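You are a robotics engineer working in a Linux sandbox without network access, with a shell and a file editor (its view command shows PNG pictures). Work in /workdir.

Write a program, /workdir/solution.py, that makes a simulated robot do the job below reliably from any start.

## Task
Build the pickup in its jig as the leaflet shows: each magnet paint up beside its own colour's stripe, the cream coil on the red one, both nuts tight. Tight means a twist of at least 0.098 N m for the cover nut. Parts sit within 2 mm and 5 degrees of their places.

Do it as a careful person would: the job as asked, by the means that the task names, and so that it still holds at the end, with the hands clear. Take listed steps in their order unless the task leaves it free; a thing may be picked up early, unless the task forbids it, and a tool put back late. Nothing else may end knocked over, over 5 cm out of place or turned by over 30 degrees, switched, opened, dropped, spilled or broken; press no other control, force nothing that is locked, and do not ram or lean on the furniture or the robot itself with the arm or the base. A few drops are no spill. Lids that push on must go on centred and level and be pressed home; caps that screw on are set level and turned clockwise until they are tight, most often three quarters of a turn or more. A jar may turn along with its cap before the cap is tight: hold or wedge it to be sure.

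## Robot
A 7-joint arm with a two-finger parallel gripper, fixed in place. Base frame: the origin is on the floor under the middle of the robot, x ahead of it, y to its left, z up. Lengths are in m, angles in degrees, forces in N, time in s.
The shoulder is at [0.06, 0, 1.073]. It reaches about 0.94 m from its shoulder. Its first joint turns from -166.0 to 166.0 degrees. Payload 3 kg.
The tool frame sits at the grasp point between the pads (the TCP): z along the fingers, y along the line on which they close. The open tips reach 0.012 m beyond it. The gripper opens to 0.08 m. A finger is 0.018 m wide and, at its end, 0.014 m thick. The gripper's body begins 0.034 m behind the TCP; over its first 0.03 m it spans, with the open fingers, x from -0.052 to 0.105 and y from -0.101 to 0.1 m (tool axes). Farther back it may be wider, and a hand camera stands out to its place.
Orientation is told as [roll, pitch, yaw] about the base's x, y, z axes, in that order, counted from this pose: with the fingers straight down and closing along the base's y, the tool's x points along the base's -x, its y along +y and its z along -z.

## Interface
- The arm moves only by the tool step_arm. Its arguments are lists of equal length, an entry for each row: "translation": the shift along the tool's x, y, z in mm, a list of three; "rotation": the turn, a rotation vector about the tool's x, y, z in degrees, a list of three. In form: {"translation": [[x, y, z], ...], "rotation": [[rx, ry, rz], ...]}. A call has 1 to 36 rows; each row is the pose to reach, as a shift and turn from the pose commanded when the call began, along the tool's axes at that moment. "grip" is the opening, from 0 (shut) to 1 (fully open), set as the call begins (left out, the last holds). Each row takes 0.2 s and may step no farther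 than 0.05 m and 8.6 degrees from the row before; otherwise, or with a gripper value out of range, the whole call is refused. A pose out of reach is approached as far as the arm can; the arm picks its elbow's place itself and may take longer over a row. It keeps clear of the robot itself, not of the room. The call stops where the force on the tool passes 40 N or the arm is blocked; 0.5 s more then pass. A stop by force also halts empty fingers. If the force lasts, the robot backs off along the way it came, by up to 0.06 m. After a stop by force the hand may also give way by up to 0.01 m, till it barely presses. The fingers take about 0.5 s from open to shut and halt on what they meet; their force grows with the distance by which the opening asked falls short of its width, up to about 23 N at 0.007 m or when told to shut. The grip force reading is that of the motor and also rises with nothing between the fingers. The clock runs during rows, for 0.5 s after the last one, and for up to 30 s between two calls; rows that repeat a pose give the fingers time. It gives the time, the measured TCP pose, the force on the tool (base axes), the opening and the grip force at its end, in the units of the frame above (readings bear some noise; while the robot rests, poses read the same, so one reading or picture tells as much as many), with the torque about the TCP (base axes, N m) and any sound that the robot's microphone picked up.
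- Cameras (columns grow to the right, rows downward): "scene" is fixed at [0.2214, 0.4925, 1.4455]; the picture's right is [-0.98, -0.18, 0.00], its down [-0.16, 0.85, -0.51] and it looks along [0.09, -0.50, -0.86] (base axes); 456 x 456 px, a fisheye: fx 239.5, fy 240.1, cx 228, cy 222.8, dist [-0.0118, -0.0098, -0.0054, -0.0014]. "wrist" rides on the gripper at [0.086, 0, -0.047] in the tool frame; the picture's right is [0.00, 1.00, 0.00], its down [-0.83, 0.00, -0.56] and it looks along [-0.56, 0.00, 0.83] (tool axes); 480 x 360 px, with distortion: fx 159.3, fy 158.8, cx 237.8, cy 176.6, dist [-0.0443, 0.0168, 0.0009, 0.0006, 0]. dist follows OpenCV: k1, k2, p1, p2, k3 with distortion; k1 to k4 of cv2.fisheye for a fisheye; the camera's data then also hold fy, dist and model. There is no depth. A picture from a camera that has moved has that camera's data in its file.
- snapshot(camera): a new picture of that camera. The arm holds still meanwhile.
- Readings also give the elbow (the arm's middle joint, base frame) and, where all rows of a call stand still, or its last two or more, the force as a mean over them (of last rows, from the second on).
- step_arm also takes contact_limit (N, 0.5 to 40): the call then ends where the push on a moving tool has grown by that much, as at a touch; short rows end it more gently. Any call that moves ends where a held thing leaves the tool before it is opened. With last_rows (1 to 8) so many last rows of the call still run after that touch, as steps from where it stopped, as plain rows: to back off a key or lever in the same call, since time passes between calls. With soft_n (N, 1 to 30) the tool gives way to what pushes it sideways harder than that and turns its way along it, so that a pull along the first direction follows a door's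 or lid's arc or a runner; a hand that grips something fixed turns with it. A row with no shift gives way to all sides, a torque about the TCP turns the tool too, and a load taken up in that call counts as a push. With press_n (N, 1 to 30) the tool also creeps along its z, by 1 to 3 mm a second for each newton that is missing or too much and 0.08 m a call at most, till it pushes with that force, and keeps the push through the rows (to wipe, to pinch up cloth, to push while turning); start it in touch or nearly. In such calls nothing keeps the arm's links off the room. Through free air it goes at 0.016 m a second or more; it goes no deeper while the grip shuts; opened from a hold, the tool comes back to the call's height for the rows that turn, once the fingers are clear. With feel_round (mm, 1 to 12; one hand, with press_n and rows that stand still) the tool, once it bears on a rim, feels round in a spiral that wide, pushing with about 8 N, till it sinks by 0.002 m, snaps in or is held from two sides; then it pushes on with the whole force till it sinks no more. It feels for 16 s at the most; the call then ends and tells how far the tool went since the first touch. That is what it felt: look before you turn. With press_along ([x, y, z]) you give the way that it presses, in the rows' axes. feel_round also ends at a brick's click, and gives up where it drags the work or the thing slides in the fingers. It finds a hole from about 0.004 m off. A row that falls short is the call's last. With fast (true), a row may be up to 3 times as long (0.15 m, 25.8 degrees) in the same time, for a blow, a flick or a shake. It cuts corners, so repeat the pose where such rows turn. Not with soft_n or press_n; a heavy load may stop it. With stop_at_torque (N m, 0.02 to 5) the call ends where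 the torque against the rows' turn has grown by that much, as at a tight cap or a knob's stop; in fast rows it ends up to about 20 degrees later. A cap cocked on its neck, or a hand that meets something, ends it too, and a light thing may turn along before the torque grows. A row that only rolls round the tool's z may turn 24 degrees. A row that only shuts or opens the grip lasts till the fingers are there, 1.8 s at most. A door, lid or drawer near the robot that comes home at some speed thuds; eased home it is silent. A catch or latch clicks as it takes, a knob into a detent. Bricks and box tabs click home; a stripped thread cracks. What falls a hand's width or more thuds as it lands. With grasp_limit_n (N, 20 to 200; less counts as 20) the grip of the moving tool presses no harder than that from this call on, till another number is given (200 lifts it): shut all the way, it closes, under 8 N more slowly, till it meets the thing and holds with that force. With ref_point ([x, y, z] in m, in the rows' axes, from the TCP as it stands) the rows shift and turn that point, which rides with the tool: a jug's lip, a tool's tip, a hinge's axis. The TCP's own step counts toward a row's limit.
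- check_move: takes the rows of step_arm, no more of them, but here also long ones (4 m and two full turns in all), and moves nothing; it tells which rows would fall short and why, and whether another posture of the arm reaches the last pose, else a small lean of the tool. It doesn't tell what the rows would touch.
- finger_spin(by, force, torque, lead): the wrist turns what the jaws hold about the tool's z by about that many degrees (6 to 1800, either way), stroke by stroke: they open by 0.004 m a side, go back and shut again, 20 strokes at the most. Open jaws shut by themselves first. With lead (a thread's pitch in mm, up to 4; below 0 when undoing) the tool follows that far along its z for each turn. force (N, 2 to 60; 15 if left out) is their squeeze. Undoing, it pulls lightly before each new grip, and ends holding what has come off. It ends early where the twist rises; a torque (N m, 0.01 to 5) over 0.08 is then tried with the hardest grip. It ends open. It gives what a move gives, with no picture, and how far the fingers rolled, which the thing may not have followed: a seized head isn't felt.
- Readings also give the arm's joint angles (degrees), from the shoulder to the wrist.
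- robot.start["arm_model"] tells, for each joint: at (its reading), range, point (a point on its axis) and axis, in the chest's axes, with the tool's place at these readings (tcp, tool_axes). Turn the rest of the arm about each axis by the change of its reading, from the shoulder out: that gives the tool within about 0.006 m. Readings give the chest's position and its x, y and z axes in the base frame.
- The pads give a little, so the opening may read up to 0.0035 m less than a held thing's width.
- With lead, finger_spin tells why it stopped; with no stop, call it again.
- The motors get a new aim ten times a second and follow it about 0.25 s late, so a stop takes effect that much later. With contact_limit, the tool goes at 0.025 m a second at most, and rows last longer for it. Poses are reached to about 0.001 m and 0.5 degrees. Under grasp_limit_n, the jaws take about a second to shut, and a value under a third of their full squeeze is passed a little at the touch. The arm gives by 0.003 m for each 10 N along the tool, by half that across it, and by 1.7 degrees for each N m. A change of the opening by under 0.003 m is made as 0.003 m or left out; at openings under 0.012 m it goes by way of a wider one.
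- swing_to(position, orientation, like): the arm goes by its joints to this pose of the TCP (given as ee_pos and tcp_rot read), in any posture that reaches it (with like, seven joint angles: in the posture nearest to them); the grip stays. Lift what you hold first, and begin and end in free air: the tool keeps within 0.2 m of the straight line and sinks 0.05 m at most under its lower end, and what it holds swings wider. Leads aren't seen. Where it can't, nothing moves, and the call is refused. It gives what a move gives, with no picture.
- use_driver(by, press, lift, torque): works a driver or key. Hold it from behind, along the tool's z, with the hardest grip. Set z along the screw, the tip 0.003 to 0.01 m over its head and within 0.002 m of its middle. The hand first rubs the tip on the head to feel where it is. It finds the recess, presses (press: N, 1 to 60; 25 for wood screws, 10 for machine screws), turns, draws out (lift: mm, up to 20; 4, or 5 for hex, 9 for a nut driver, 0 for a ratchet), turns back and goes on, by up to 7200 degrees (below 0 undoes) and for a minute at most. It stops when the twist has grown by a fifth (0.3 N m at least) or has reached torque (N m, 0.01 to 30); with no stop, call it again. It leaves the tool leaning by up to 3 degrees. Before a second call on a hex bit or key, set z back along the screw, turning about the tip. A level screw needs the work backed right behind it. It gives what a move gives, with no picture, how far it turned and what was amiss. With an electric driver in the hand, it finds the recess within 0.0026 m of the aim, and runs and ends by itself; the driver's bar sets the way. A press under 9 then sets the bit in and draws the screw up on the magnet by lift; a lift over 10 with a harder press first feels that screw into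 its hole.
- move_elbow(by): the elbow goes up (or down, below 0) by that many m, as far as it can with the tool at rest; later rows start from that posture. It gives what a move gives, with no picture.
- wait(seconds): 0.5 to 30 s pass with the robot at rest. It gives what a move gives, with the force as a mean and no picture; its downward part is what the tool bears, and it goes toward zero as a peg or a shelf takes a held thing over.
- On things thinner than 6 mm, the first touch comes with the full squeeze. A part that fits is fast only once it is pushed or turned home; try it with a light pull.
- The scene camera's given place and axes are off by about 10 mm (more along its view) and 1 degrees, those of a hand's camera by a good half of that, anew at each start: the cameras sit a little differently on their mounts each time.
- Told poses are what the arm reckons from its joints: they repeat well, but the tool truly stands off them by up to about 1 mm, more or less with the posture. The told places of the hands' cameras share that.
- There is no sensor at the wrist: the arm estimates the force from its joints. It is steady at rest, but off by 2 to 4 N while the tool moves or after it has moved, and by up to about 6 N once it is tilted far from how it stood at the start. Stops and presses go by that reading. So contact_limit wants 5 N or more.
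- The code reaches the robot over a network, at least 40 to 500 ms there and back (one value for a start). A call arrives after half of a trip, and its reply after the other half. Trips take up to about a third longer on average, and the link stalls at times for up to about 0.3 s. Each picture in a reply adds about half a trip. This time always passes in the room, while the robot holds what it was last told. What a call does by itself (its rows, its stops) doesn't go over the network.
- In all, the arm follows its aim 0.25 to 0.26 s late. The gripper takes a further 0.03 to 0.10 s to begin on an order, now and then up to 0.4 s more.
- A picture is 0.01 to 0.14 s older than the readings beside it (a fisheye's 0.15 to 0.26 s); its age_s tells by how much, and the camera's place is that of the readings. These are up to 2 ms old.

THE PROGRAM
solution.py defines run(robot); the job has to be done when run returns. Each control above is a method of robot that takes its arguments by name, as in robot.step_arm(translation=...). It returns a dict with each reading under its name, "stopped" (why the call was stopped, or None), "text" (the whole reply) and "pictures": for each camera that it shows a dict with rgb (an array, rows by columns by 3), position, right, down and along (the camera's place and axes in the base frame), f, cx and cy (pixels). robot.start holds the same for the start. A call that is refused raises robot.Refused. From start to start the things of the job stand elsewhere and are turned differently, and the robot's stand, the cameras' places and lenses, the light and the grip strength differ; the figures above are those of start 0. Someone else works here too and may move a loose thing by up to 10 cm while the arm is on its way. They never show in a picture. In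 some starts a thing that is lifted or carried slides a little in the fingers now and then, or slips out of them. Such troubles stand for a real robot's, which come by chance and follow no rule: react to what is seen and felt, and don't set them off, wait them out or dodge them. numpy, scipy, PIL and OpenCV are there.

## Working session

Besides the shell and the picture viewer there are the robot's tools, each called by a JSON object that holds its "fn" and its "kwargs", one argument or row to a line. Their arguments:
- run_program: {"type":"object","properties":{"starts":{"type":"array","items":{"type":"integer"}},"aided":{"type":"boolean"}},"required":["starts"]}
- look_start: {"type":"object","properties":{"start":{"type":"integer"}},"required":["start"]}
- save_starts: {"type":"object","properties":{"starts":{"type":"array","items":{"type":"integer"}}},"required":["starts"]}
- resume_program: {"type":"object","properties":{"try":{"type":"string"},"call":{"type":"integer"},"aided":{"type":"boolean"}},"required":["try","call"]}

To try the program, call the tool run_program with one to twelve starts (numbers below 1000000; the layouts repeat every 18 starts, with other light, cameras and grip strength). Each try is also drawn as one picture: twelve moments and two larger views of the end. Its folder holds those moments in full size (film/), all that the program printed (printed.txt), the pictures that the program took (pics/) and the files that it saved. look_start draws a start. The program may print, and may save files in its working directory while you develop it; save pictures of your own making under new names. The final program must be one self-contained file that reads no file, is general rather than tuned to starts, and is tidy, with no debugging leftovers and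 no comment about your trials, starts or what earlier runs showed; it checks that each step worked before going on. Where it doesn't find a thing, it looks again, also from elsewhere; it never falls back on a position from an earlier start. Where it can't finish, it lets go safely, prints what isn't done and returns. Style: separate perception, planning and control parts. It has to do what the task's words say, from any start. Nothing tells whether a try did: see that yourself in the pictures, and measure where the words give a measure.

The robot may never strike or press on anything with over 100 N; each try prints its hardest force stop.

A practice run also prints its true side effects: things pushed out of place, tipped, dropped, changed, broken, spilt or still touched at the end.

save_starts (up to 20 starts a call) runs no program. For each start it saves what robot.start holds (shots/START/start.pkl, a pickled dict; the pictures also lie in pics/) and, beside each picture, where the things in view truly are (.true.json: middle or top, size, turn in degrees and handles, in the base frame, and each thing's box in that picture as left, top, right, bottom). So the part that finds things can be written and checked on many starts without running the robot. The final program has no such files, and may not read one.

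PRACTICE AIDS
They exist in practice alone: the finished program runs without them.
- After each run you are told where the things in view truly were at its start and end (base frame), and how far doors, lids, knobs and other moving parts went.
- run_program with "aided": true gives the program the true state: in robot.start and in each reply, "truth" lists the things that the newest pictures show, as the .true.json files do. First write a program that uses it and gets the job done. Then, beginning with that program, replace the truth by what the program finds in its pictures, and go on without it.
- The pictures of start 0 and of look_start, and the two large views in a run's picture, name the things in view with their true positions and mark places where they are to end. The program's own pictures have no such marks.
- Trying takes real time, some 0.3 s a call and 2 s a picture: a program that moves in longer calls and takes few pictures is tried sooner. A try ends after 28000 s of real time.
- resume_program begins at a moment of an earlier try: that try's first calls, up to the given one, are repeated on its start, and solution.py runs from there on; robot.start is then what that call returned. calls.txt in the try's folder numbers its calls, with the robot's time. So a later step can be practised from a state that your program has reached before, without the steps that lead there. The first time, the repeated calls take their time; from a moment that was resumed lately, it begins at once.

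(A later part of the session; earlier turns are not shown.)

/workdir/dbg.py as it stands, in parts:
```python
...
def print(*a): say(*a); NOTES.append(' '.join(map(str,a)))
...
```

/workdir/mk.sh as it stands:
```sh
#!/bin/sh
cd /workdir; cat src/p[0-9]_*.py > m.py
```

```bash
cd /workdir && cat src/p6_find.py src/p6_lost.py
```

```text
# ======================================================================================
# Perception: finding the parts on the bench
# ======================================================================================

def materials_of(tint):
    """How much each cell looks like each material, from its tint relative to the bare bench."""
    light, red, blue = np.moveaxis(tint, -1, 0)
    warm = red - blue
    grey = ramp(warm, 0.15, 0.3) * ramp(-warm, -1.0, -0.8)
    layers = {
        "pale": grey * ramp(light, -0.35, 0.05),
        "dark": grey * ramp(-light, 0.0, 0.3),
        "steel": grey * ramp(light, -0.55, -0.25),
        "wood": ramp(warm, 0.7, 0.9) * ramp(-red, -1.1, -0.8),
        "brass": ramp(-blue, 0.5, 0.7) * ramp(-red, -0.9, -0.7),
        "red": ramp(red, 0.8, 1.2),
        "blue": ramp(-warm, 0.35, 0.65),
    }
    layers["wood or paint"] = np.minimum(ramp(warm, 0.6, 0.8) + layers["blue"], 1.0)
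    return layers


class Mosaic:
    """Several views laid on one sheet; at the right height (mm over the bench) they agree on what lies there."""

    def __init__(self, views, sheet):
        self.views, self.sheet = views, sheet
        self.ranges = np.array([np.linalg.norm(sheet.points - view.camera.p, axis=-1) for view in views], np.float32)

    def tints(self, height):
        for view in self.views:
            colours, seen = self.sheet.lay(view, BENCH_Z + height * MM)
            yield tint_of(colours) - view.bench_tint, seen

    @lru_cache(12)
    def materials(self, height, voters=5):
        """What the nearest views agree on."""
        tints, seen = map(np.array, zip(*self.tints(height)))
        nearest = np.argsort(np.where(seen, self.ranges, np.inf), 0)
        turns = np.arange(voters)[:, None, None] % np.maximum(seen.sum(0), 1)
        votes = np.take_along_axis(tints, np.take_along_axis(nearest, turns, 0)[..., None], 0)
        return materials_of(np.sort(votes, 0)[voters // 2] * seen.any(0)[..., None])

    @lru_cache(16)
    def clear(self, height):
        """The cells through which some view shows the bare bench."""
        bare = np.any([seen & (ranges < 0.45) & (np.abs(cv2.blur(tint[..., 1] - tint[..., 2], (3, 3))) < 0.15)
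                       for (tint, seen), ranges in zip(self.tints(height), self.ranges)], 0)
        return self.sheet.opened(bare, 4 * MM)

    def rings(self, height, radius):
        """For each cell, how well the edges round it follow a circle, whatever their contrast."""
        cell = self.sheet.cell / MM
        grain, total = 0.0, 0.05
        for (tint, seen), ranges in zip(self.tints(height), self.ranges):
            smooth = cv2.GaussianBlur(tint * np.float32([1, 2.5, 2.5]), (0, 0), 0.7 / cell)
            down, across = np.gradient(smooth, cell, axis=(0, 1))
            slope, weight = across + 1j * down, seen * (0.15 / ranges) ** 3
            grain = grain + weight * (slope ** 2).sum(2) / ((np.abs(slope) ** 2).sum(2) + 0.025 ** 2)
            total = total + weight
        steps = np.arange(-int((radius + 2) / cell), int((radius + 2) / cell) + 1) * cell
        around = steps + 1j * steps[:, None]
        band = np.exp(-0.5 * ((np.abs(around) - radius) / 0.6) ** 2)
        kernel = band / band.sum() * np.exp(2j * np.angle(around))
        return sum(cv2.filter2D(part(grain / total), -1, part(kernel)) for part in (np.real, np.imag))

    def find(self, kind, support, allowed=True, count=1):
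        """The likeliest things of a kind that stand `support` mm over the bench, on the allowed cells."""
        height, level = support + kind.face, BENCH_Z + support * MM
        if kind is POLE:
            return [Thing(kind, Pose.level(self.sheet.points[spot]).at_height(level), 3 * score)
                    for score, spot in self.sheet.peaks(self.rings(height, 4.6) * allowed, count, 9 * MM)]
        shown = allowed & ~self.clear(height) if kind.small else allowed
        placements = self.sheet.search(
            {material: self.materials(height)[material] * shown for _, material, *_ in kind.pattern},
            lambda mean: sum(weight * mean(*term) for weight, *term in kind.pattern),
            [0] if kind.round else range(0, 180, 10 if kind.small else 6), count, apart=0.9 * kind.size[1] * MM)
        things = []
        for score, pose in placements:
            face = pose.at_height(BENCH_Z + height * MM).p
            views = sorted((view for view in self.views if view.sees(face)),
                           key=lambda view: np.linalg.norm(view.camera.p - face))[:4]
            if score > 0.3 and views:
                pose, met = fit_pose(views, kind.outline, pose.at_height(level),
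                                     (3, 3, 0, 0, 0, 0 if kind.round else 6), (3.5, 2.5, 1.5))
                things.append(Thing(kind, pose, score + met))
        return things


class Survey:
    """What a set of views shows of the bench: the loose parts, and the height of whatever else is there."""

    CREDIBLE, CERTAIN = 1.1, 1.7
    TALLEST = 0.27
    CARDS_FROM, CARD_SLOPE = 0.14, 1.4    # behind this line stand the leaflets, leaning back

    def __init__(self, views, jig, built, wanted, phantoms, earlier):
        self.sheet = Sheet(bench_frame(jig), 0.51, 0.30, 1.5 * MM)
        self.mosaic = Mosaic(views, self.sheet)
        self.front = int(np.median(np.argmax(self.mosaic.clear(0), 0)))
        self.built, self.phantoms = built, phantoms
        self.things = [Thing(JIG, jig.at_height(BENCH_Z)), *built]
        for kind in (HOLDER, COVER, BASEPLATE, CREAM_COIL, BLACK_COIL, *MAGNETS):
            if kind in wanted or kind is HOLDER:
                self.find_large(kind)
        self.find_rest()
        self.ground = self.measure_ground()
        self.find_small([NUT], wanted.count(NUT))
        self.find_small([POLE, LYING_POLE], wanted.count(POLE))
        if earlier:    # what has come since is a fallen part
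            self.ground = np.minimum(self.ground, earlier.ground)

    @cached_property
    def clutter(self):
        """Points on the tops and sides of all that is no known part, and along the bench's front edge."""
        tops = np.dstack([self.sheet.points[..., :2], ndimage.maximum_filter(self.ground, 3)])[::3, ::3]
        points = [tops[tops[..., 2] > BENCH_Z], self.sheet.points[self.front, ::3]]
        for z in BENCH_Z + np.arange(0.012, self.TALLEST, 0.012):
            higher = tops[..., 2] > z
            points.append(tops[higher & ~ndimage.binary_erosion(higher, border_value=1)] * (1, 1, 0) + z * UP)
        return np.vstack(points)

    def depth(self, points):
        """How far behind the bench's front edge points are."""
        return self.sheet.frame.local(points)[..., 1] - self.sheet.y[self.front]

    @property
    def loose(self):
        return [thing for thing in self.things if thing.kind not in (JIG, HOLDER) and thing not in self.built]

    def of_kind(self, *kinds):
        return [thing for thing in self.things if thing.kind in kinds]

    def keep(self, found, count):
        """Adds the most credible finds, of which no two share a spot; each time one proved false, it takes more."""
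        kept = []
        for thing in sorted(found, key=lambda thing: -thing.belief):
            false = sum(thing.kind is other.kind and flat_distance(thing.pose.p, other.pose.p) < 6 * MM
                        for other in self.phantoms)
            if (thing.belief > self.CREDIBLE + false * (self.CERTAIN - self.CREDIBLE)
                    and all(flat_distance(thing.pose.p, other.pose.p) > 9.4 * MM for other in kept)):
                kept.append(thing)
        self.things += kept[:count]

    def find_large(self, kind):
        allowed = ~footprints(self.things, self.sheet) & (self.depth(self.sheet.points) > 0)
        supports = (0, REST.size[2]) if kind in MAGNETS else (0,)
        self.keep([thing for support in supports for thing in self.mosaic.find(kind, support, allowed)], 1)

    def find_rest(self):
        """The rest lies squarely under the magnets while both are on it; they hide much of it then."""
        raised = [thing.pose for thing in self.loose if thing.kind in MAGNETS and thing.pose.p[2] > BENCH_Z]
        allowed = ~footprints([thing for thing in self.things if thing.kind not in MAGNETS], self.sheet)
        if len(raised) == 2:
            middle = Pose((raised[0].p + raised[1].p) / 2, raised[0].R).at_height(BENCH_Z)
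            self.things.append(Thing(REST, middle))
        else:
            self.keep(self.mosaic.find(REST, 0, allowed), 1)

    def find_small(self, kinds, count):
        """Small parts may be on the bench, on the jig, or on or in the holder."""
        if not count:
            return
        open_ground = self.sheet.shrunk(self.ground == BENCH_Z, 6 * MM) & (self.mosaic.ranges.min(0) < 0.29)
        places = [(self.mosaic, 0, open_ground & ~footprints(self.things, self.sheet, 1.0))]
        for base in self.of_kind(JIG, HOLDER):
            length, width, height = base.kind.size
            sheet = Sheet(base.pose, (length + 30) * MM / 2, (width + 30) * MM / 2, MM)
            mosaic = Mosaic(self.mosaic.views, sheet)
            allowed = base.footprint(sheet, 2.0) & ~footprints([t for t in self.things if t is not base], sheet)
            places += [(mosaic, support, allowed) for support in ((10, height) if base.kind is HOLDER else (height,))]
        self.keep([thing for kind in kinds for mosaic, support, allowed in places
                   if kind.round or support == 0
                   for thing in mosaic.find(kind, support, allowed, count + 2 if kind.round else 4)], count + 2)

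    def measure_ground(self):
        """Heights of all that is bigger than a nut and no known part, carved out by the lines of sight."""
        bulk = ~self.mosaic.clear(0) & ~footprints(self.things, self.sheet, 6.0)
        bulk[:self.front + 6] = False
        bulk = standing = self.sheet.opened(bulk, 14 * MM)
        heights = np.zeros(bulk.shape)
        for height in (20, 40, 60, 90, 130):
            heights[standing] = height * MM
            standing = standing & ~self.mosaic.clear(height)
        heights[standing] = self.TALLEST
        cards = np.minimum(self.CARD_SLOPE * self.sheet.cell * np.cumsum(bulk, 0), self.TALLEST) * bulk
        heights = np.where(self.sheet.y[:, None] > self.CARDS_FROM, ndimage.maximum_filter1d(cards, 13), heights)
        heights[:self.front] = -BENCH_Z
        return BENCH_Z + heights


POLE_GLINT = 1.1 * MM    # a pole's near bevel shines and its far one is hidden, so its top seems this much nearer


def recognise(thing, views):
    """The pose in which close views show a thing near where it is thought to be, and how well they do (0 to 1)."""
    kind = thing.kind
    if kind is POLE:
        sheet = Sheet(thing.pose, 14 * MM, 14 * MM, 0.2 * MM)
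        near = np.hypot(*np.meshgrid(sheet.x, sheet.y)) < 5 * MM
        pole, = Mosaic(views, sheet).find(kind, (thing.pose.p[2] - BENCH_Z) / MM, near)
        towards = heading(bearing(np.mean([view.camera.p for view in views], 0) - pole.pose.p))
        return Pose(pole.pose.p - POLE_GLINT * towards, thing.pose.R), pole.belief / 3
    return fit_pose(views, kind.outline, thing.pose, (10, 10, 0, 0, 0, 0 if kind.round else 10), (5, 3, 2, 1.5))


def rounder_ahead(coil, view):
    """From a view over a coil's middle: how much fuller the corners at its -x end are than those at its +x end."""
    fuller = 0.0
    for x, y in product((-1, 1), repeat=2):
        outward = heading(bearing((x, y)))
        points = [[(47.65 * x, 11.2 * y, 14.2) - depth * outward + aside * np.cross(UP, outward) for aside in (-1.5, 0, 1.5)]
                  for depth in (0.4, 3.1, 5.8)]
        outside, corner, inside = view.sample(view.project(coil.pose.at(np.array(points) * MM))).mean(1)
        fuller -= x * np.clip((corner - outside) @ (inside - outside) / (((inside - outside) ** 2).sum() + 1), 0, 1)
    return fuller


def seated_pose(thing, views):
    """The pose in which the views show a large part in its seat; None if they don't."""
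    outline = studs_outline if thing.kind is BASEPLATE else thing.kind.outline
    pose, met = fit_pose(views, outline, thing.pose, (3, 3, 0, 0, 0, 3), (5, 3, 2, 1.5))
    near = flat_distance(pose.p, thing.pose.p) < 2 * MM and pose.angle_to(thing.pose) < 3
    return pose if near and met > (0.2 if thing.kind is COVER else 0.45) else None


# ======================================================================================
# Perception: a part that has fallen, and may lie any way up and on anything
# ======================================================================================

BARE, WOODEN, WORK, UNKNOWN = range(4)
OVERTURNED = Pose(np.zeros(3), turn("x", 180))


@dataclass
class Fallen:
    kind: Kind
    middle: Pose    # its z axis points out of a magnet's paint, and out of what is thought to be a nut's top

    @staticmethod
    def like(thing):
        """The same for a part that is known."""
        middle = thing.pose.lifted(thing.kind.half[2])
        return Fallen(POLE, Pose(middle.p, middle.R @ turn("y", 90))) if thing.kind is LYING_POLE else Fallen(thing.kind, middle)

    @property
    def skin(self):
        return self.middle.at(self.kind.skin()[0])

    @property
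    def lie(self):
        """One of "upright", "sideways" and "askew"."""
        slopes = np.degrees(np.arccos(np.minimum(np.abs(self.middle.R[2]), 1)))
        leeway = 25 if self.kind.small else 10
        if slopes[2] < leeway:
            return "upright"
        return "sideways" if (slopes[2] > 90 - leeway if self.kind.round else slopes[1] < leeway) else "askew"

    @property
    def on_bench(self):
        return self.lie != "askew" and self.middle.p[2] < BENCH_Z + self.kind.half[2 if self.lie == "upright" else 1] + 3 * MM

    @property
    def upside_down(self):
        return self.kind in (NUT, *MAGNETS) and self.middle.R[2, 2] < 0

    @property
    def yaw(self):
        """The heading of its length."""
        return bearing(self.middle.R[:, 2 if self.kind.round else 0])

    def is_at(self, seat):
        """Whether it may have dropped into a seat; of a pole in its hole too little shows to tell how it stands."""
        off = flat_distance(self.middle.p, seat.p)
        if self.kind.small:
            return off < 6 * MM
        return off < 2.5 * MM and abs(wrap(self.yaw - seat.yaw, 180)) < 4 and self.lie == "upright" and not self.upside_down

    def thing(self):
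        """The level part that stands for it."""
        kind = LYING_POLE if self.kind is POLE and self.lie != "upright" else self.kind
        foot = BENCH_Z if self.on_bench else self.skin[:, 2].min()
        return Thing(kind, Pose.level(self.middle.p, self.yaw).at_height(foot), 3.0)


@dataclass
class Record:
    """Views of the jig from a time when the work was in order, and the loose parts that stood on it then."""
    views: list
    strays: list


class Witness:
    """One view's evidence on a sheet: 1 where it shows something that shouldn't be there, -1 where it doesn't."""

    def __init__(self, view, earlier, sheet, heights, labels):
        self.view, self.sheet, self.eye = view, sheet, view.camera.p
        self.foot = sheet.index(self.eye)
        self.depth, label = self.cast(heights, labels)
        colours, seen = sheet.lay(view)
        tint = tint_of(cv2.GaussianBlur(colours, (0, 0), 0.7))
        seen &= np.linalg.norm(sheet.points - self.eye, axis=-1) < 0.36
        self.evidence = np.zeros(seen.shape, np.float32)
        for plain, leeway in ((BARE, 0.1), (WOODEN, 0.2)):
            cells = seen & sheet.shrunk(label == plain, 2 * MM)
            if cells.any():
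                stray = np.linalg.norm((tint[cells] - np.median(tint[cells], 0))[:, 1:], axis=1)
                self.evidence[cells] = 2 * ramp(stray, leeway, 2 * leeway) - 1
        if earlier:
            cells = seen & ~sheet.shrunk(label != WORK, 2 * MM) & sheet.shrunk(label != UNKNOWN, 2 * MM)
            before = tint_of(cv2.GaussianBlur(sheet.lay(earlier)[0], (0, 0), 0.7))
            jostled = np.clip(tint, cv2.erode(before, sheet.disc(2 * MM)), cv2.dilate(before, sheet.disc(2 * MM)))
            self.evidence[cells] = sum(ramp(np.linalg.norm((tint - was)[cells] * (1, 2, 2), axis=1), 0.1, 0.3)
                                       for was in (before, jostled)) - 1
        self.evidence = cv2.GaussianBlur(self.evidence, (0, 0), 1.0)

    def nearness(self, z):
        return (self.eye[2] - z) / (self.eye[2] - BENCH_Z)

    def cast(self, heights, labels):
        """The height and label at which each line of sight first meets something known."""
        depth, label = np.full(heights.shape, BENCH_Z), labels.copy()
        for z in BENCH_Z + np.r_[1.5:50:1.5, 55:140:10] * MM:
            scale = self.nearness(z)
            there, what = (cv2.warpAffine(layer, np.c_[scale * np.eye(2), (1 - scale) * self.foot], heights.shape[::-1],
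                                          flags=cv2.INTER_NEAREST | cv2.WARP_INVERSE_MAP) for layer in (heights, labels))
            depth[there >= z], label[there >= z] = z, what[there >= z]
        return depth, label

    def says(self, points):
        """The evidence for each point; none where it would be hidden."""
        cells = self.sheet.cells(self.foot + (self.sheet.index(points) - self.foot) / self.nearness(points[..., 2:]))
        return self.evidence[cells] * (points[..., 2] > self.depth[cells] - 1.5 * MM)


class Search:
    """Fits a part's body to all that the views show beyond what is known to be there."""

    def __init__(self, survey, sheet, views, work_views, record):
        self.sheet = sheet
        ground = survey.ground[survey.sheet.cells(survey.sheet.index(sheet.points))].astype(np.float32)
        walls = cv2.dilate(ground * (ground > BENCH_Z + 30 * MM), sheet.disc(12 * MM))
        self.heights = np.maximum(ground, walls)
        labels = np.where(np.abs(self.heights - BENCH_Z) < MM, BARE, UNKNOWN).astype(np.uint8)
        for thing in survey.things + record.strays:
            label = WORK if thing.kind is JIG or thing in survey.built else WOODEN if thing.kind in (HOLDER, REST) else UNKNOWN
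            for cells, top in thing.plan(sheet):
                cells &= self.heights < top
                self.heights[cells], labels[cells] = top, label
        self.floor = np.maximum(self.heights, BENCH_Z) + (walls > 0)    # nothing comes to rest on the walls
        pairs = [(view, None) for view in views] + list(zip(work_views, record.views))
        self.witnesses = [witness for witness in (Witness(*pair, sheet, self.heights, labels) for pair in pairs)
                          if witness.evidence.any()]

    def shown(self, skin, middles, axes):
        """For each placement, the areas (mm2) of its outlines that the views bear out, and that they speak of at all."""
        points, normals = (np.einsum("hij,nj->hni", axes, vectors).astype(np.float32) for vectors in skin)
        points += middles[:, None]
        borne, spoken = 0.0, 1.0
        for witness in self.witnesses:
            towards = witness.eye - middles
            areas = np.maximum(np.einsum("hni,hi->hn", normals, towards / np.linalg.norm(towards, axis=1, keepdims=True)), 0)
            evidence = witness.says(points) * areas
            borne, spoken = borne + evidence.sum(1), spoken + np.abs(evidence).sum(1)
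        return borne, spoken

    def rate(self, kind, middles, axes):
        """High where the body fills what is shown and stands free of the rest."""
        return 1.4 * self.shown(kind.skin(), middles, axes)[0] - 0.4 * self.shown(kind.skin(3.0), middles, axes)[0]

    def resting(self, kind, middles, axes):
        """The middles at the heights at which the bodies bear on what is under them."""
        points = np.einsum("hij,nj->hni", axes, kind.skin(-1.5)[0])
        under = self.floor[self.sheet.cells(self.sheet.index(points + middles[:, None]))]
        return np.c_[middles[:, :2], (under - points[..., 2]).max(1) + 1.5 * MM]

    def seeds(self, kind):
        """Rough placements (middles, axes), the likeliest first."""
        points = np.dstack([self.sheet.points[..., :2], self.floor])
        votes = np.max([sum(witness.says(points + rise * MM * UP) for witness in self.witnesses) for rise in (5, 14)], 0)
        votes = cv2.GaussianBlur(votes.astype(np.float32), (0, 0), 0.6 * kind.half[1] / self.sheet.cell)
        spots = [points[spot] for _, spot in self.sheet.peaks(votes, 40, 0.8 * kind.half[1])]
        ways = [turn("xz", (roll, yaw)) for roll in (0, 90) for yaw in range(0, 180, 30 if kind.round else 12)]
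        middles, axes = map(np.array, zip(*product(spots, ways)))
        middles = self.resting(kind, middles, axes)
        order = np.argsort(-self.shown(kind.skin(), middles, axes)[0])
        return middles[order], axes[order]

    def refine(self, kind, start, level):
        """Climbs from a placement to the best one near it, tipping it or not; gives its rating and the placement."""
        chance, best, middle, axes, sunk = np.random.default_rng(0), -np.inf, start.p, start.R, 0.0
        reach = kind.half[1:].max() / 2
        swing = reach / kind.half[[1, 0, 0]].clip(kind.half[2])
        for spread in np.geomspace(1, 0.1, 12):
            steps = spread * chance.normal(size=(50, 6)) * (chance.random((50, 6)) < 0.6)
            if level:
                tried, sinks = Rotation.from_rotvec(steps[:, 5:] * swing[2] * UP).as_matrix() @ axes, 0 * steps[:, 2]
            else:
                tried, sinks = axes @ Rotation.from_rotvec(steps[:, 3:] * swing).as_matrix(), sunk + steps[:, 2] * reach / 2
            middles = self.resting(kind, middle + steps[:, :3] * reach, tried) - sinks[:, None] * UP
            ratings = self.rate(kind, middles, tried) - 15 * np.abs(sinks) / MM
            if ratings[k := ratings.argmax()] > best:
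                best, middle, axes, sunk = ratings[k], middles[k], tried[k], sinks[k]
        return best, Pose(middle, axes)

    def find(self, kind, seats=(), top=UP):
        """The part as it lies, or None; it may have dropped into one of the seats, and its top may face as given."""
        starts = []
        for start in map(Pose, *self.seeds(kind)):
            if len(starts) < 4 and all(flat_distance(start.p, other.p) > 2 * kind.half[1]
                                       or abs(start.R[:, 2] @ other.R[:, 2]) < 0.6 for other in starts):
                starts.append(start)
        level = [self.refine(kind, start, True) for start in starts]
        tipped = [self.refine(kind, start, False) for _, start in level]
        seated = [(self.rate(kind, place.p[None], place.R[None])[0], place)
                  for place in (seat.lifted(kind.half[2]) for seat in seats)]
        _, rating, middle = max(((favour * rating, rating, pose) for favour, found in ((1.15, seated), (1.1, level), (1, tipped))
                                 for rating, pose in found), key=lambda entry: entry[0])
        (borne,), (spoken,) = self.shown(kind.skin(), middle.p[None], middle.R[None])
        least = 3 if any(map(Fallen(kind, middle).is_at, seats)) else 8
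        if borne < max(0.25 * spoken, least * kind.half[0] * kind.half[1] / MM ** 2) or kind.small and rating < borne:
            return None
        if kind is NUT:
            middle = self.nut_by_edges(middle)
        return Fallen(kind, max(middle, middle @ OVERTURNED,
                                key=lambda way: self.paint_on(kind, way) if kind in MAGNETS else way.R[:, 2] @ top))

    def nut_by_edges(self, middle):
        """A nut's pose from its rims and hole, as its bulk is much the same whichever way up it is."""
        views = sorted((witness.view for witness in self.witnesses if witness.view.sees(middle.p)),
                       key=lambda view: np.linalg.norm(view.camera.p - middle.p))[:5]
        ways = np.array([middle.R, np.eye(3)] + [turn("xz", (90, yaw)) for yaw in range(0, 180, 30)])
        starts = map(Pose, self.resting(NUT, np.tile(middle.p, (len(ways), 1)), ways), ways)
        pose, met = max((fit_pose(views, tumbled_nut_outline, start, (3, 3, 3, 20, 20, 0)) for start in starts),
                        key=lambda fit: fit[1])
        return pose if met > 0.45 else middle

    def paint_on(self, magnet, middle):
        """How much of a magnet's +z face shows paint; a middling share if no view shows that face."""
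        face = middle.at([(x, 0, magnet.half[2]) for x in np.linspace(-0.03, 0.03, 7)])
        views = [witness.view for witness in self.witnesses
                 if middle.local(witness.eye)[2] > 0.2 * np.linalg.norm(witness.eye - middle.p) and witness.view.sees(face).all()]
        tints = [tint_of(view.sample(view.project(face[None]))) - view.bench_tint for view in views]
        return materials_of(np.vstack(tints))["red" if magnet is RED_MAGNET else "blue"].mean() if views else 0.4
```

```bash
cd /workdir && cp -r src src_v5 && sh mk.sh && wc -l m.py && awk 'length>120{c++} length>125{d++} END{print c,d}' m.py && grep -n '.\{121,\}' src/p[0-9]_*.py | cut -c1-175 && python3 - <<'E'
import ast,re,collections
s=open('m.py').read()
t=ast.parse(s)
names=[]
for n in ast.walk(t):
    if isinstance(n,(ast.FunctionDef,ast.ClassDef)): names.append(n.name)
    if isinstance(n,ast.Assign):
        for x in n.targets:
            for y in ast.walk(x):
                if isinstance(y,ast.Name): names.append(y.id)
                if isinstance(y,ast.Attribute): names.append(y.attr)
c=collections.Counter(re.findall(r'\w+',s))
print([n for n in set(names) if c[n]<2])
E
```

```text
2254 m.py
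37 14
src/p2_view.py:55:        seen = (pixels > margin).all(-1) & (pixels[..., 0] < width - 1 - margin) & (pixels[..., 1] < height - 1 - margin)
src/p2_view.py:107:        return tuple(np.clip(index[..., k] + 0.5, 0, len(ticks) - 1).astype(int) for k, ticks in ((1, self.y), (0, self.x)))
src/p2_view.py:110:        """Best placements [(score, pose)] of a pattern; score(mean) rates it by means of named layers over rectangles."""
src/p3_edges.py:117:    """Fits `outline(eye)` to the views; freedom is the doubt on each axis. Gives the pose and the share of edges met."""
src/p4_jig.py:70:            seen, met = max((stripes_in(view, start, (10, 10, 10, 1, 1, 5)) for start in starts), key=lambda fit: fit[1])
src/p5_parts.py:147:                 mirrored((0, 0, 101, 53, 2), (59.5, 0, 17, 16, 2), (33.6, 25.5, 33.6, 1.8, 14.2), (33.6, 0, 33.6, 1.8, 14.2),
src/p6_find.py:212:        points = [[(47.65 * x, 11.2 * y, 14.2) - depth * outward + aside * np.cross(UP, outward) for aside in (-1.5, 0, 1.5)]
src/p6_lost.py:20:        return Fallen(POLE, Pose(middle.p, middle.R @ turn("y", 90))) if thing.kind is LYING_POLE else Fallen(thing.kind, middle)
src/p6_lost.py:37:        return self.lie != "askew" and self.middle.p[2] < BENCH_Z + self.kind.half[2 if self.lie == "upright" else 1] + 3 * MM
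src/p6_lost.py:53:        return off < 2.5 * MM and abs(wrap(self.yaw - seat.yaw, 180)) < 4 and self.lie == "upright" and not self.upside_down
src/p6_lost.py:102:                                          flags=cv2.INTER_NEAREST | cv2.WARP_INVERSE_MAP) for layer in (heights, labels))
src/p6_lost.py:122:            label = WORK if thing.kind is JIG or thing in survey.built else WOODEN if thing.kind in (HOLDER, REST) else UNKNOWN
src/p6_lost.py:132:        """For each placement, the areas (mm2) of its outlines that the views bear out, and that they speak of at all."""
src/p6_lost.py:138:            areas = np.maximum(np.einsum("hni,hi->hn", normals, towards / np.linalg.norm(towards, axis=1, keepdims=True)), 0)
src/p6_lost.py:156:        votes = np.max([sum(witness.says(points + rise * MM * UP) for witness in self.witnesses) for rise in (5, 14)], 0)
src/p6_lost.py:175:                tried, sinks = axes @ Rotation.from_rotvec(steps[:, 3:] * swing).as_matrix(), sunk + steps[:, 2] * reach / 2
src/p6_lost.py:193:        _, rating, middle = max(((favour * rating, rating, pose) for favour, found in ((1.15, seated), (1.1, level), (1, tipped))
src/p6_lost.py:218:                 if middle.local(witness.eye)[2] > 0.2 * np.linalg.norm(witness.eye - middle.p) and witness.view.sees(face).all()]
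src/p7_plan.py:56:    REST: Handling(8, 20, (8,), [], [(x, y, yaw) for x in (-29, 29) for y in (-46, -30, 0, 30, 46) for yaw in (90, 270)]),
src/p7_plan.py:150:        """The cost of the hand's nearness to the points; infinite where it comes nearer than `least` to them or the bench."""
src/p7_plan.py:162:        return strain(tool) + 2 * sum(flat_distance(tool.p, snag.p) < 0.02 and tool.angle_to(snag) < 20 for snag in self.snags)
src/p7_plan.py:167:        for cost, tool in sorted(((cost + self.toil(tool), tool) for cost, tool in options), key=lambda option: option[0]):
src/p7_plan.py:195:        for handle, tip, pitch, roll in product(handling.fitting + handling.spare, handling.tips, range(-30, 43, 6), rolls):
src/p7_plan.py:203:        return self.best_grasp(pole, [(0, Pose.level([0, 0, 0], yaw) @ Pose.tool(SCOOP_AT, 0, SCOOP_LEAN)) for yaw in (0, 180)])
src/p7_plan.py:294:            if all(tree.query((rest.pose.at(REST.tops) + share * shift)[:, :2])[0].min() > 5 * MM for share in (0.5, 1)):
src/p7_plan.py:321:                     and grasp[2] * MM < FULL_GAP and self.crowding(grasp[0], Hand(grasp[2], grasp[1]), points) < np.inf), None)
src/p7_plan.py:341:            room = np.mean([np.minimum(barriers.query((skin + by * way)[:, :2])[0] / 0.015, 1) for by in (0.01, 0.02, 0.03)])
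src/p7_plan.py:389:            sideways = -0.6 < heading(yaw) @ heading(bearing(foot.p - SHOULDER)) < 0.3    # as the wrist bends only so far back
src/p7_plan.py:403:            way = [reachable(Pose(first.towards(last, share).p, turn("z", spin * share) @ start.towards(unspun, share).R))
src/p8_arm.py:150:        """Screws a nut on till the pads slide round it; True if it then bears more than the torque asked, twice running."""
src/p9_job.py:159:        tool = self.arm.grip(thing.pose @ grasp, handling.opening, (handling.width - 3.5, handling.width + 2), thing.kind.name)
src/p9_job.py:185:        self.survey.things.append(Thing(kind or load.kind, Pose.level(middle, (ended @ load.pose).yaw).at_height(BENCH_Z), 3.0))
src/p9_job.py:197:        arm.follow([start.lifted(2 * MM), *line(start.lifted(2 * MM), end.lifted(2 * MM), 4 * MM), end], contact_limit=20)
src/p9_job.py:226:        """Brings a fallen part to a free spot that suits the sequel, or else a little way on; gives where it then is."""
src/p9_job.py:355:            coil = min((thing for thing in self.built if thing.kind in COILS), key=lambda c: flat_distance(c.pose.p, place.p))
src/p9_job.py:377:        """Tightens the nut on its stud; one whose thread doesn't take is upside down, and comes off to be turned over."""
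src/p9_job.py:414:        if not seat.kind.small and not seated_pose(Thing(seat.kind, place), [anchored(view, self.jig) for view in views]):
['ANY_WAY', '__add__', '__matmul__']
```

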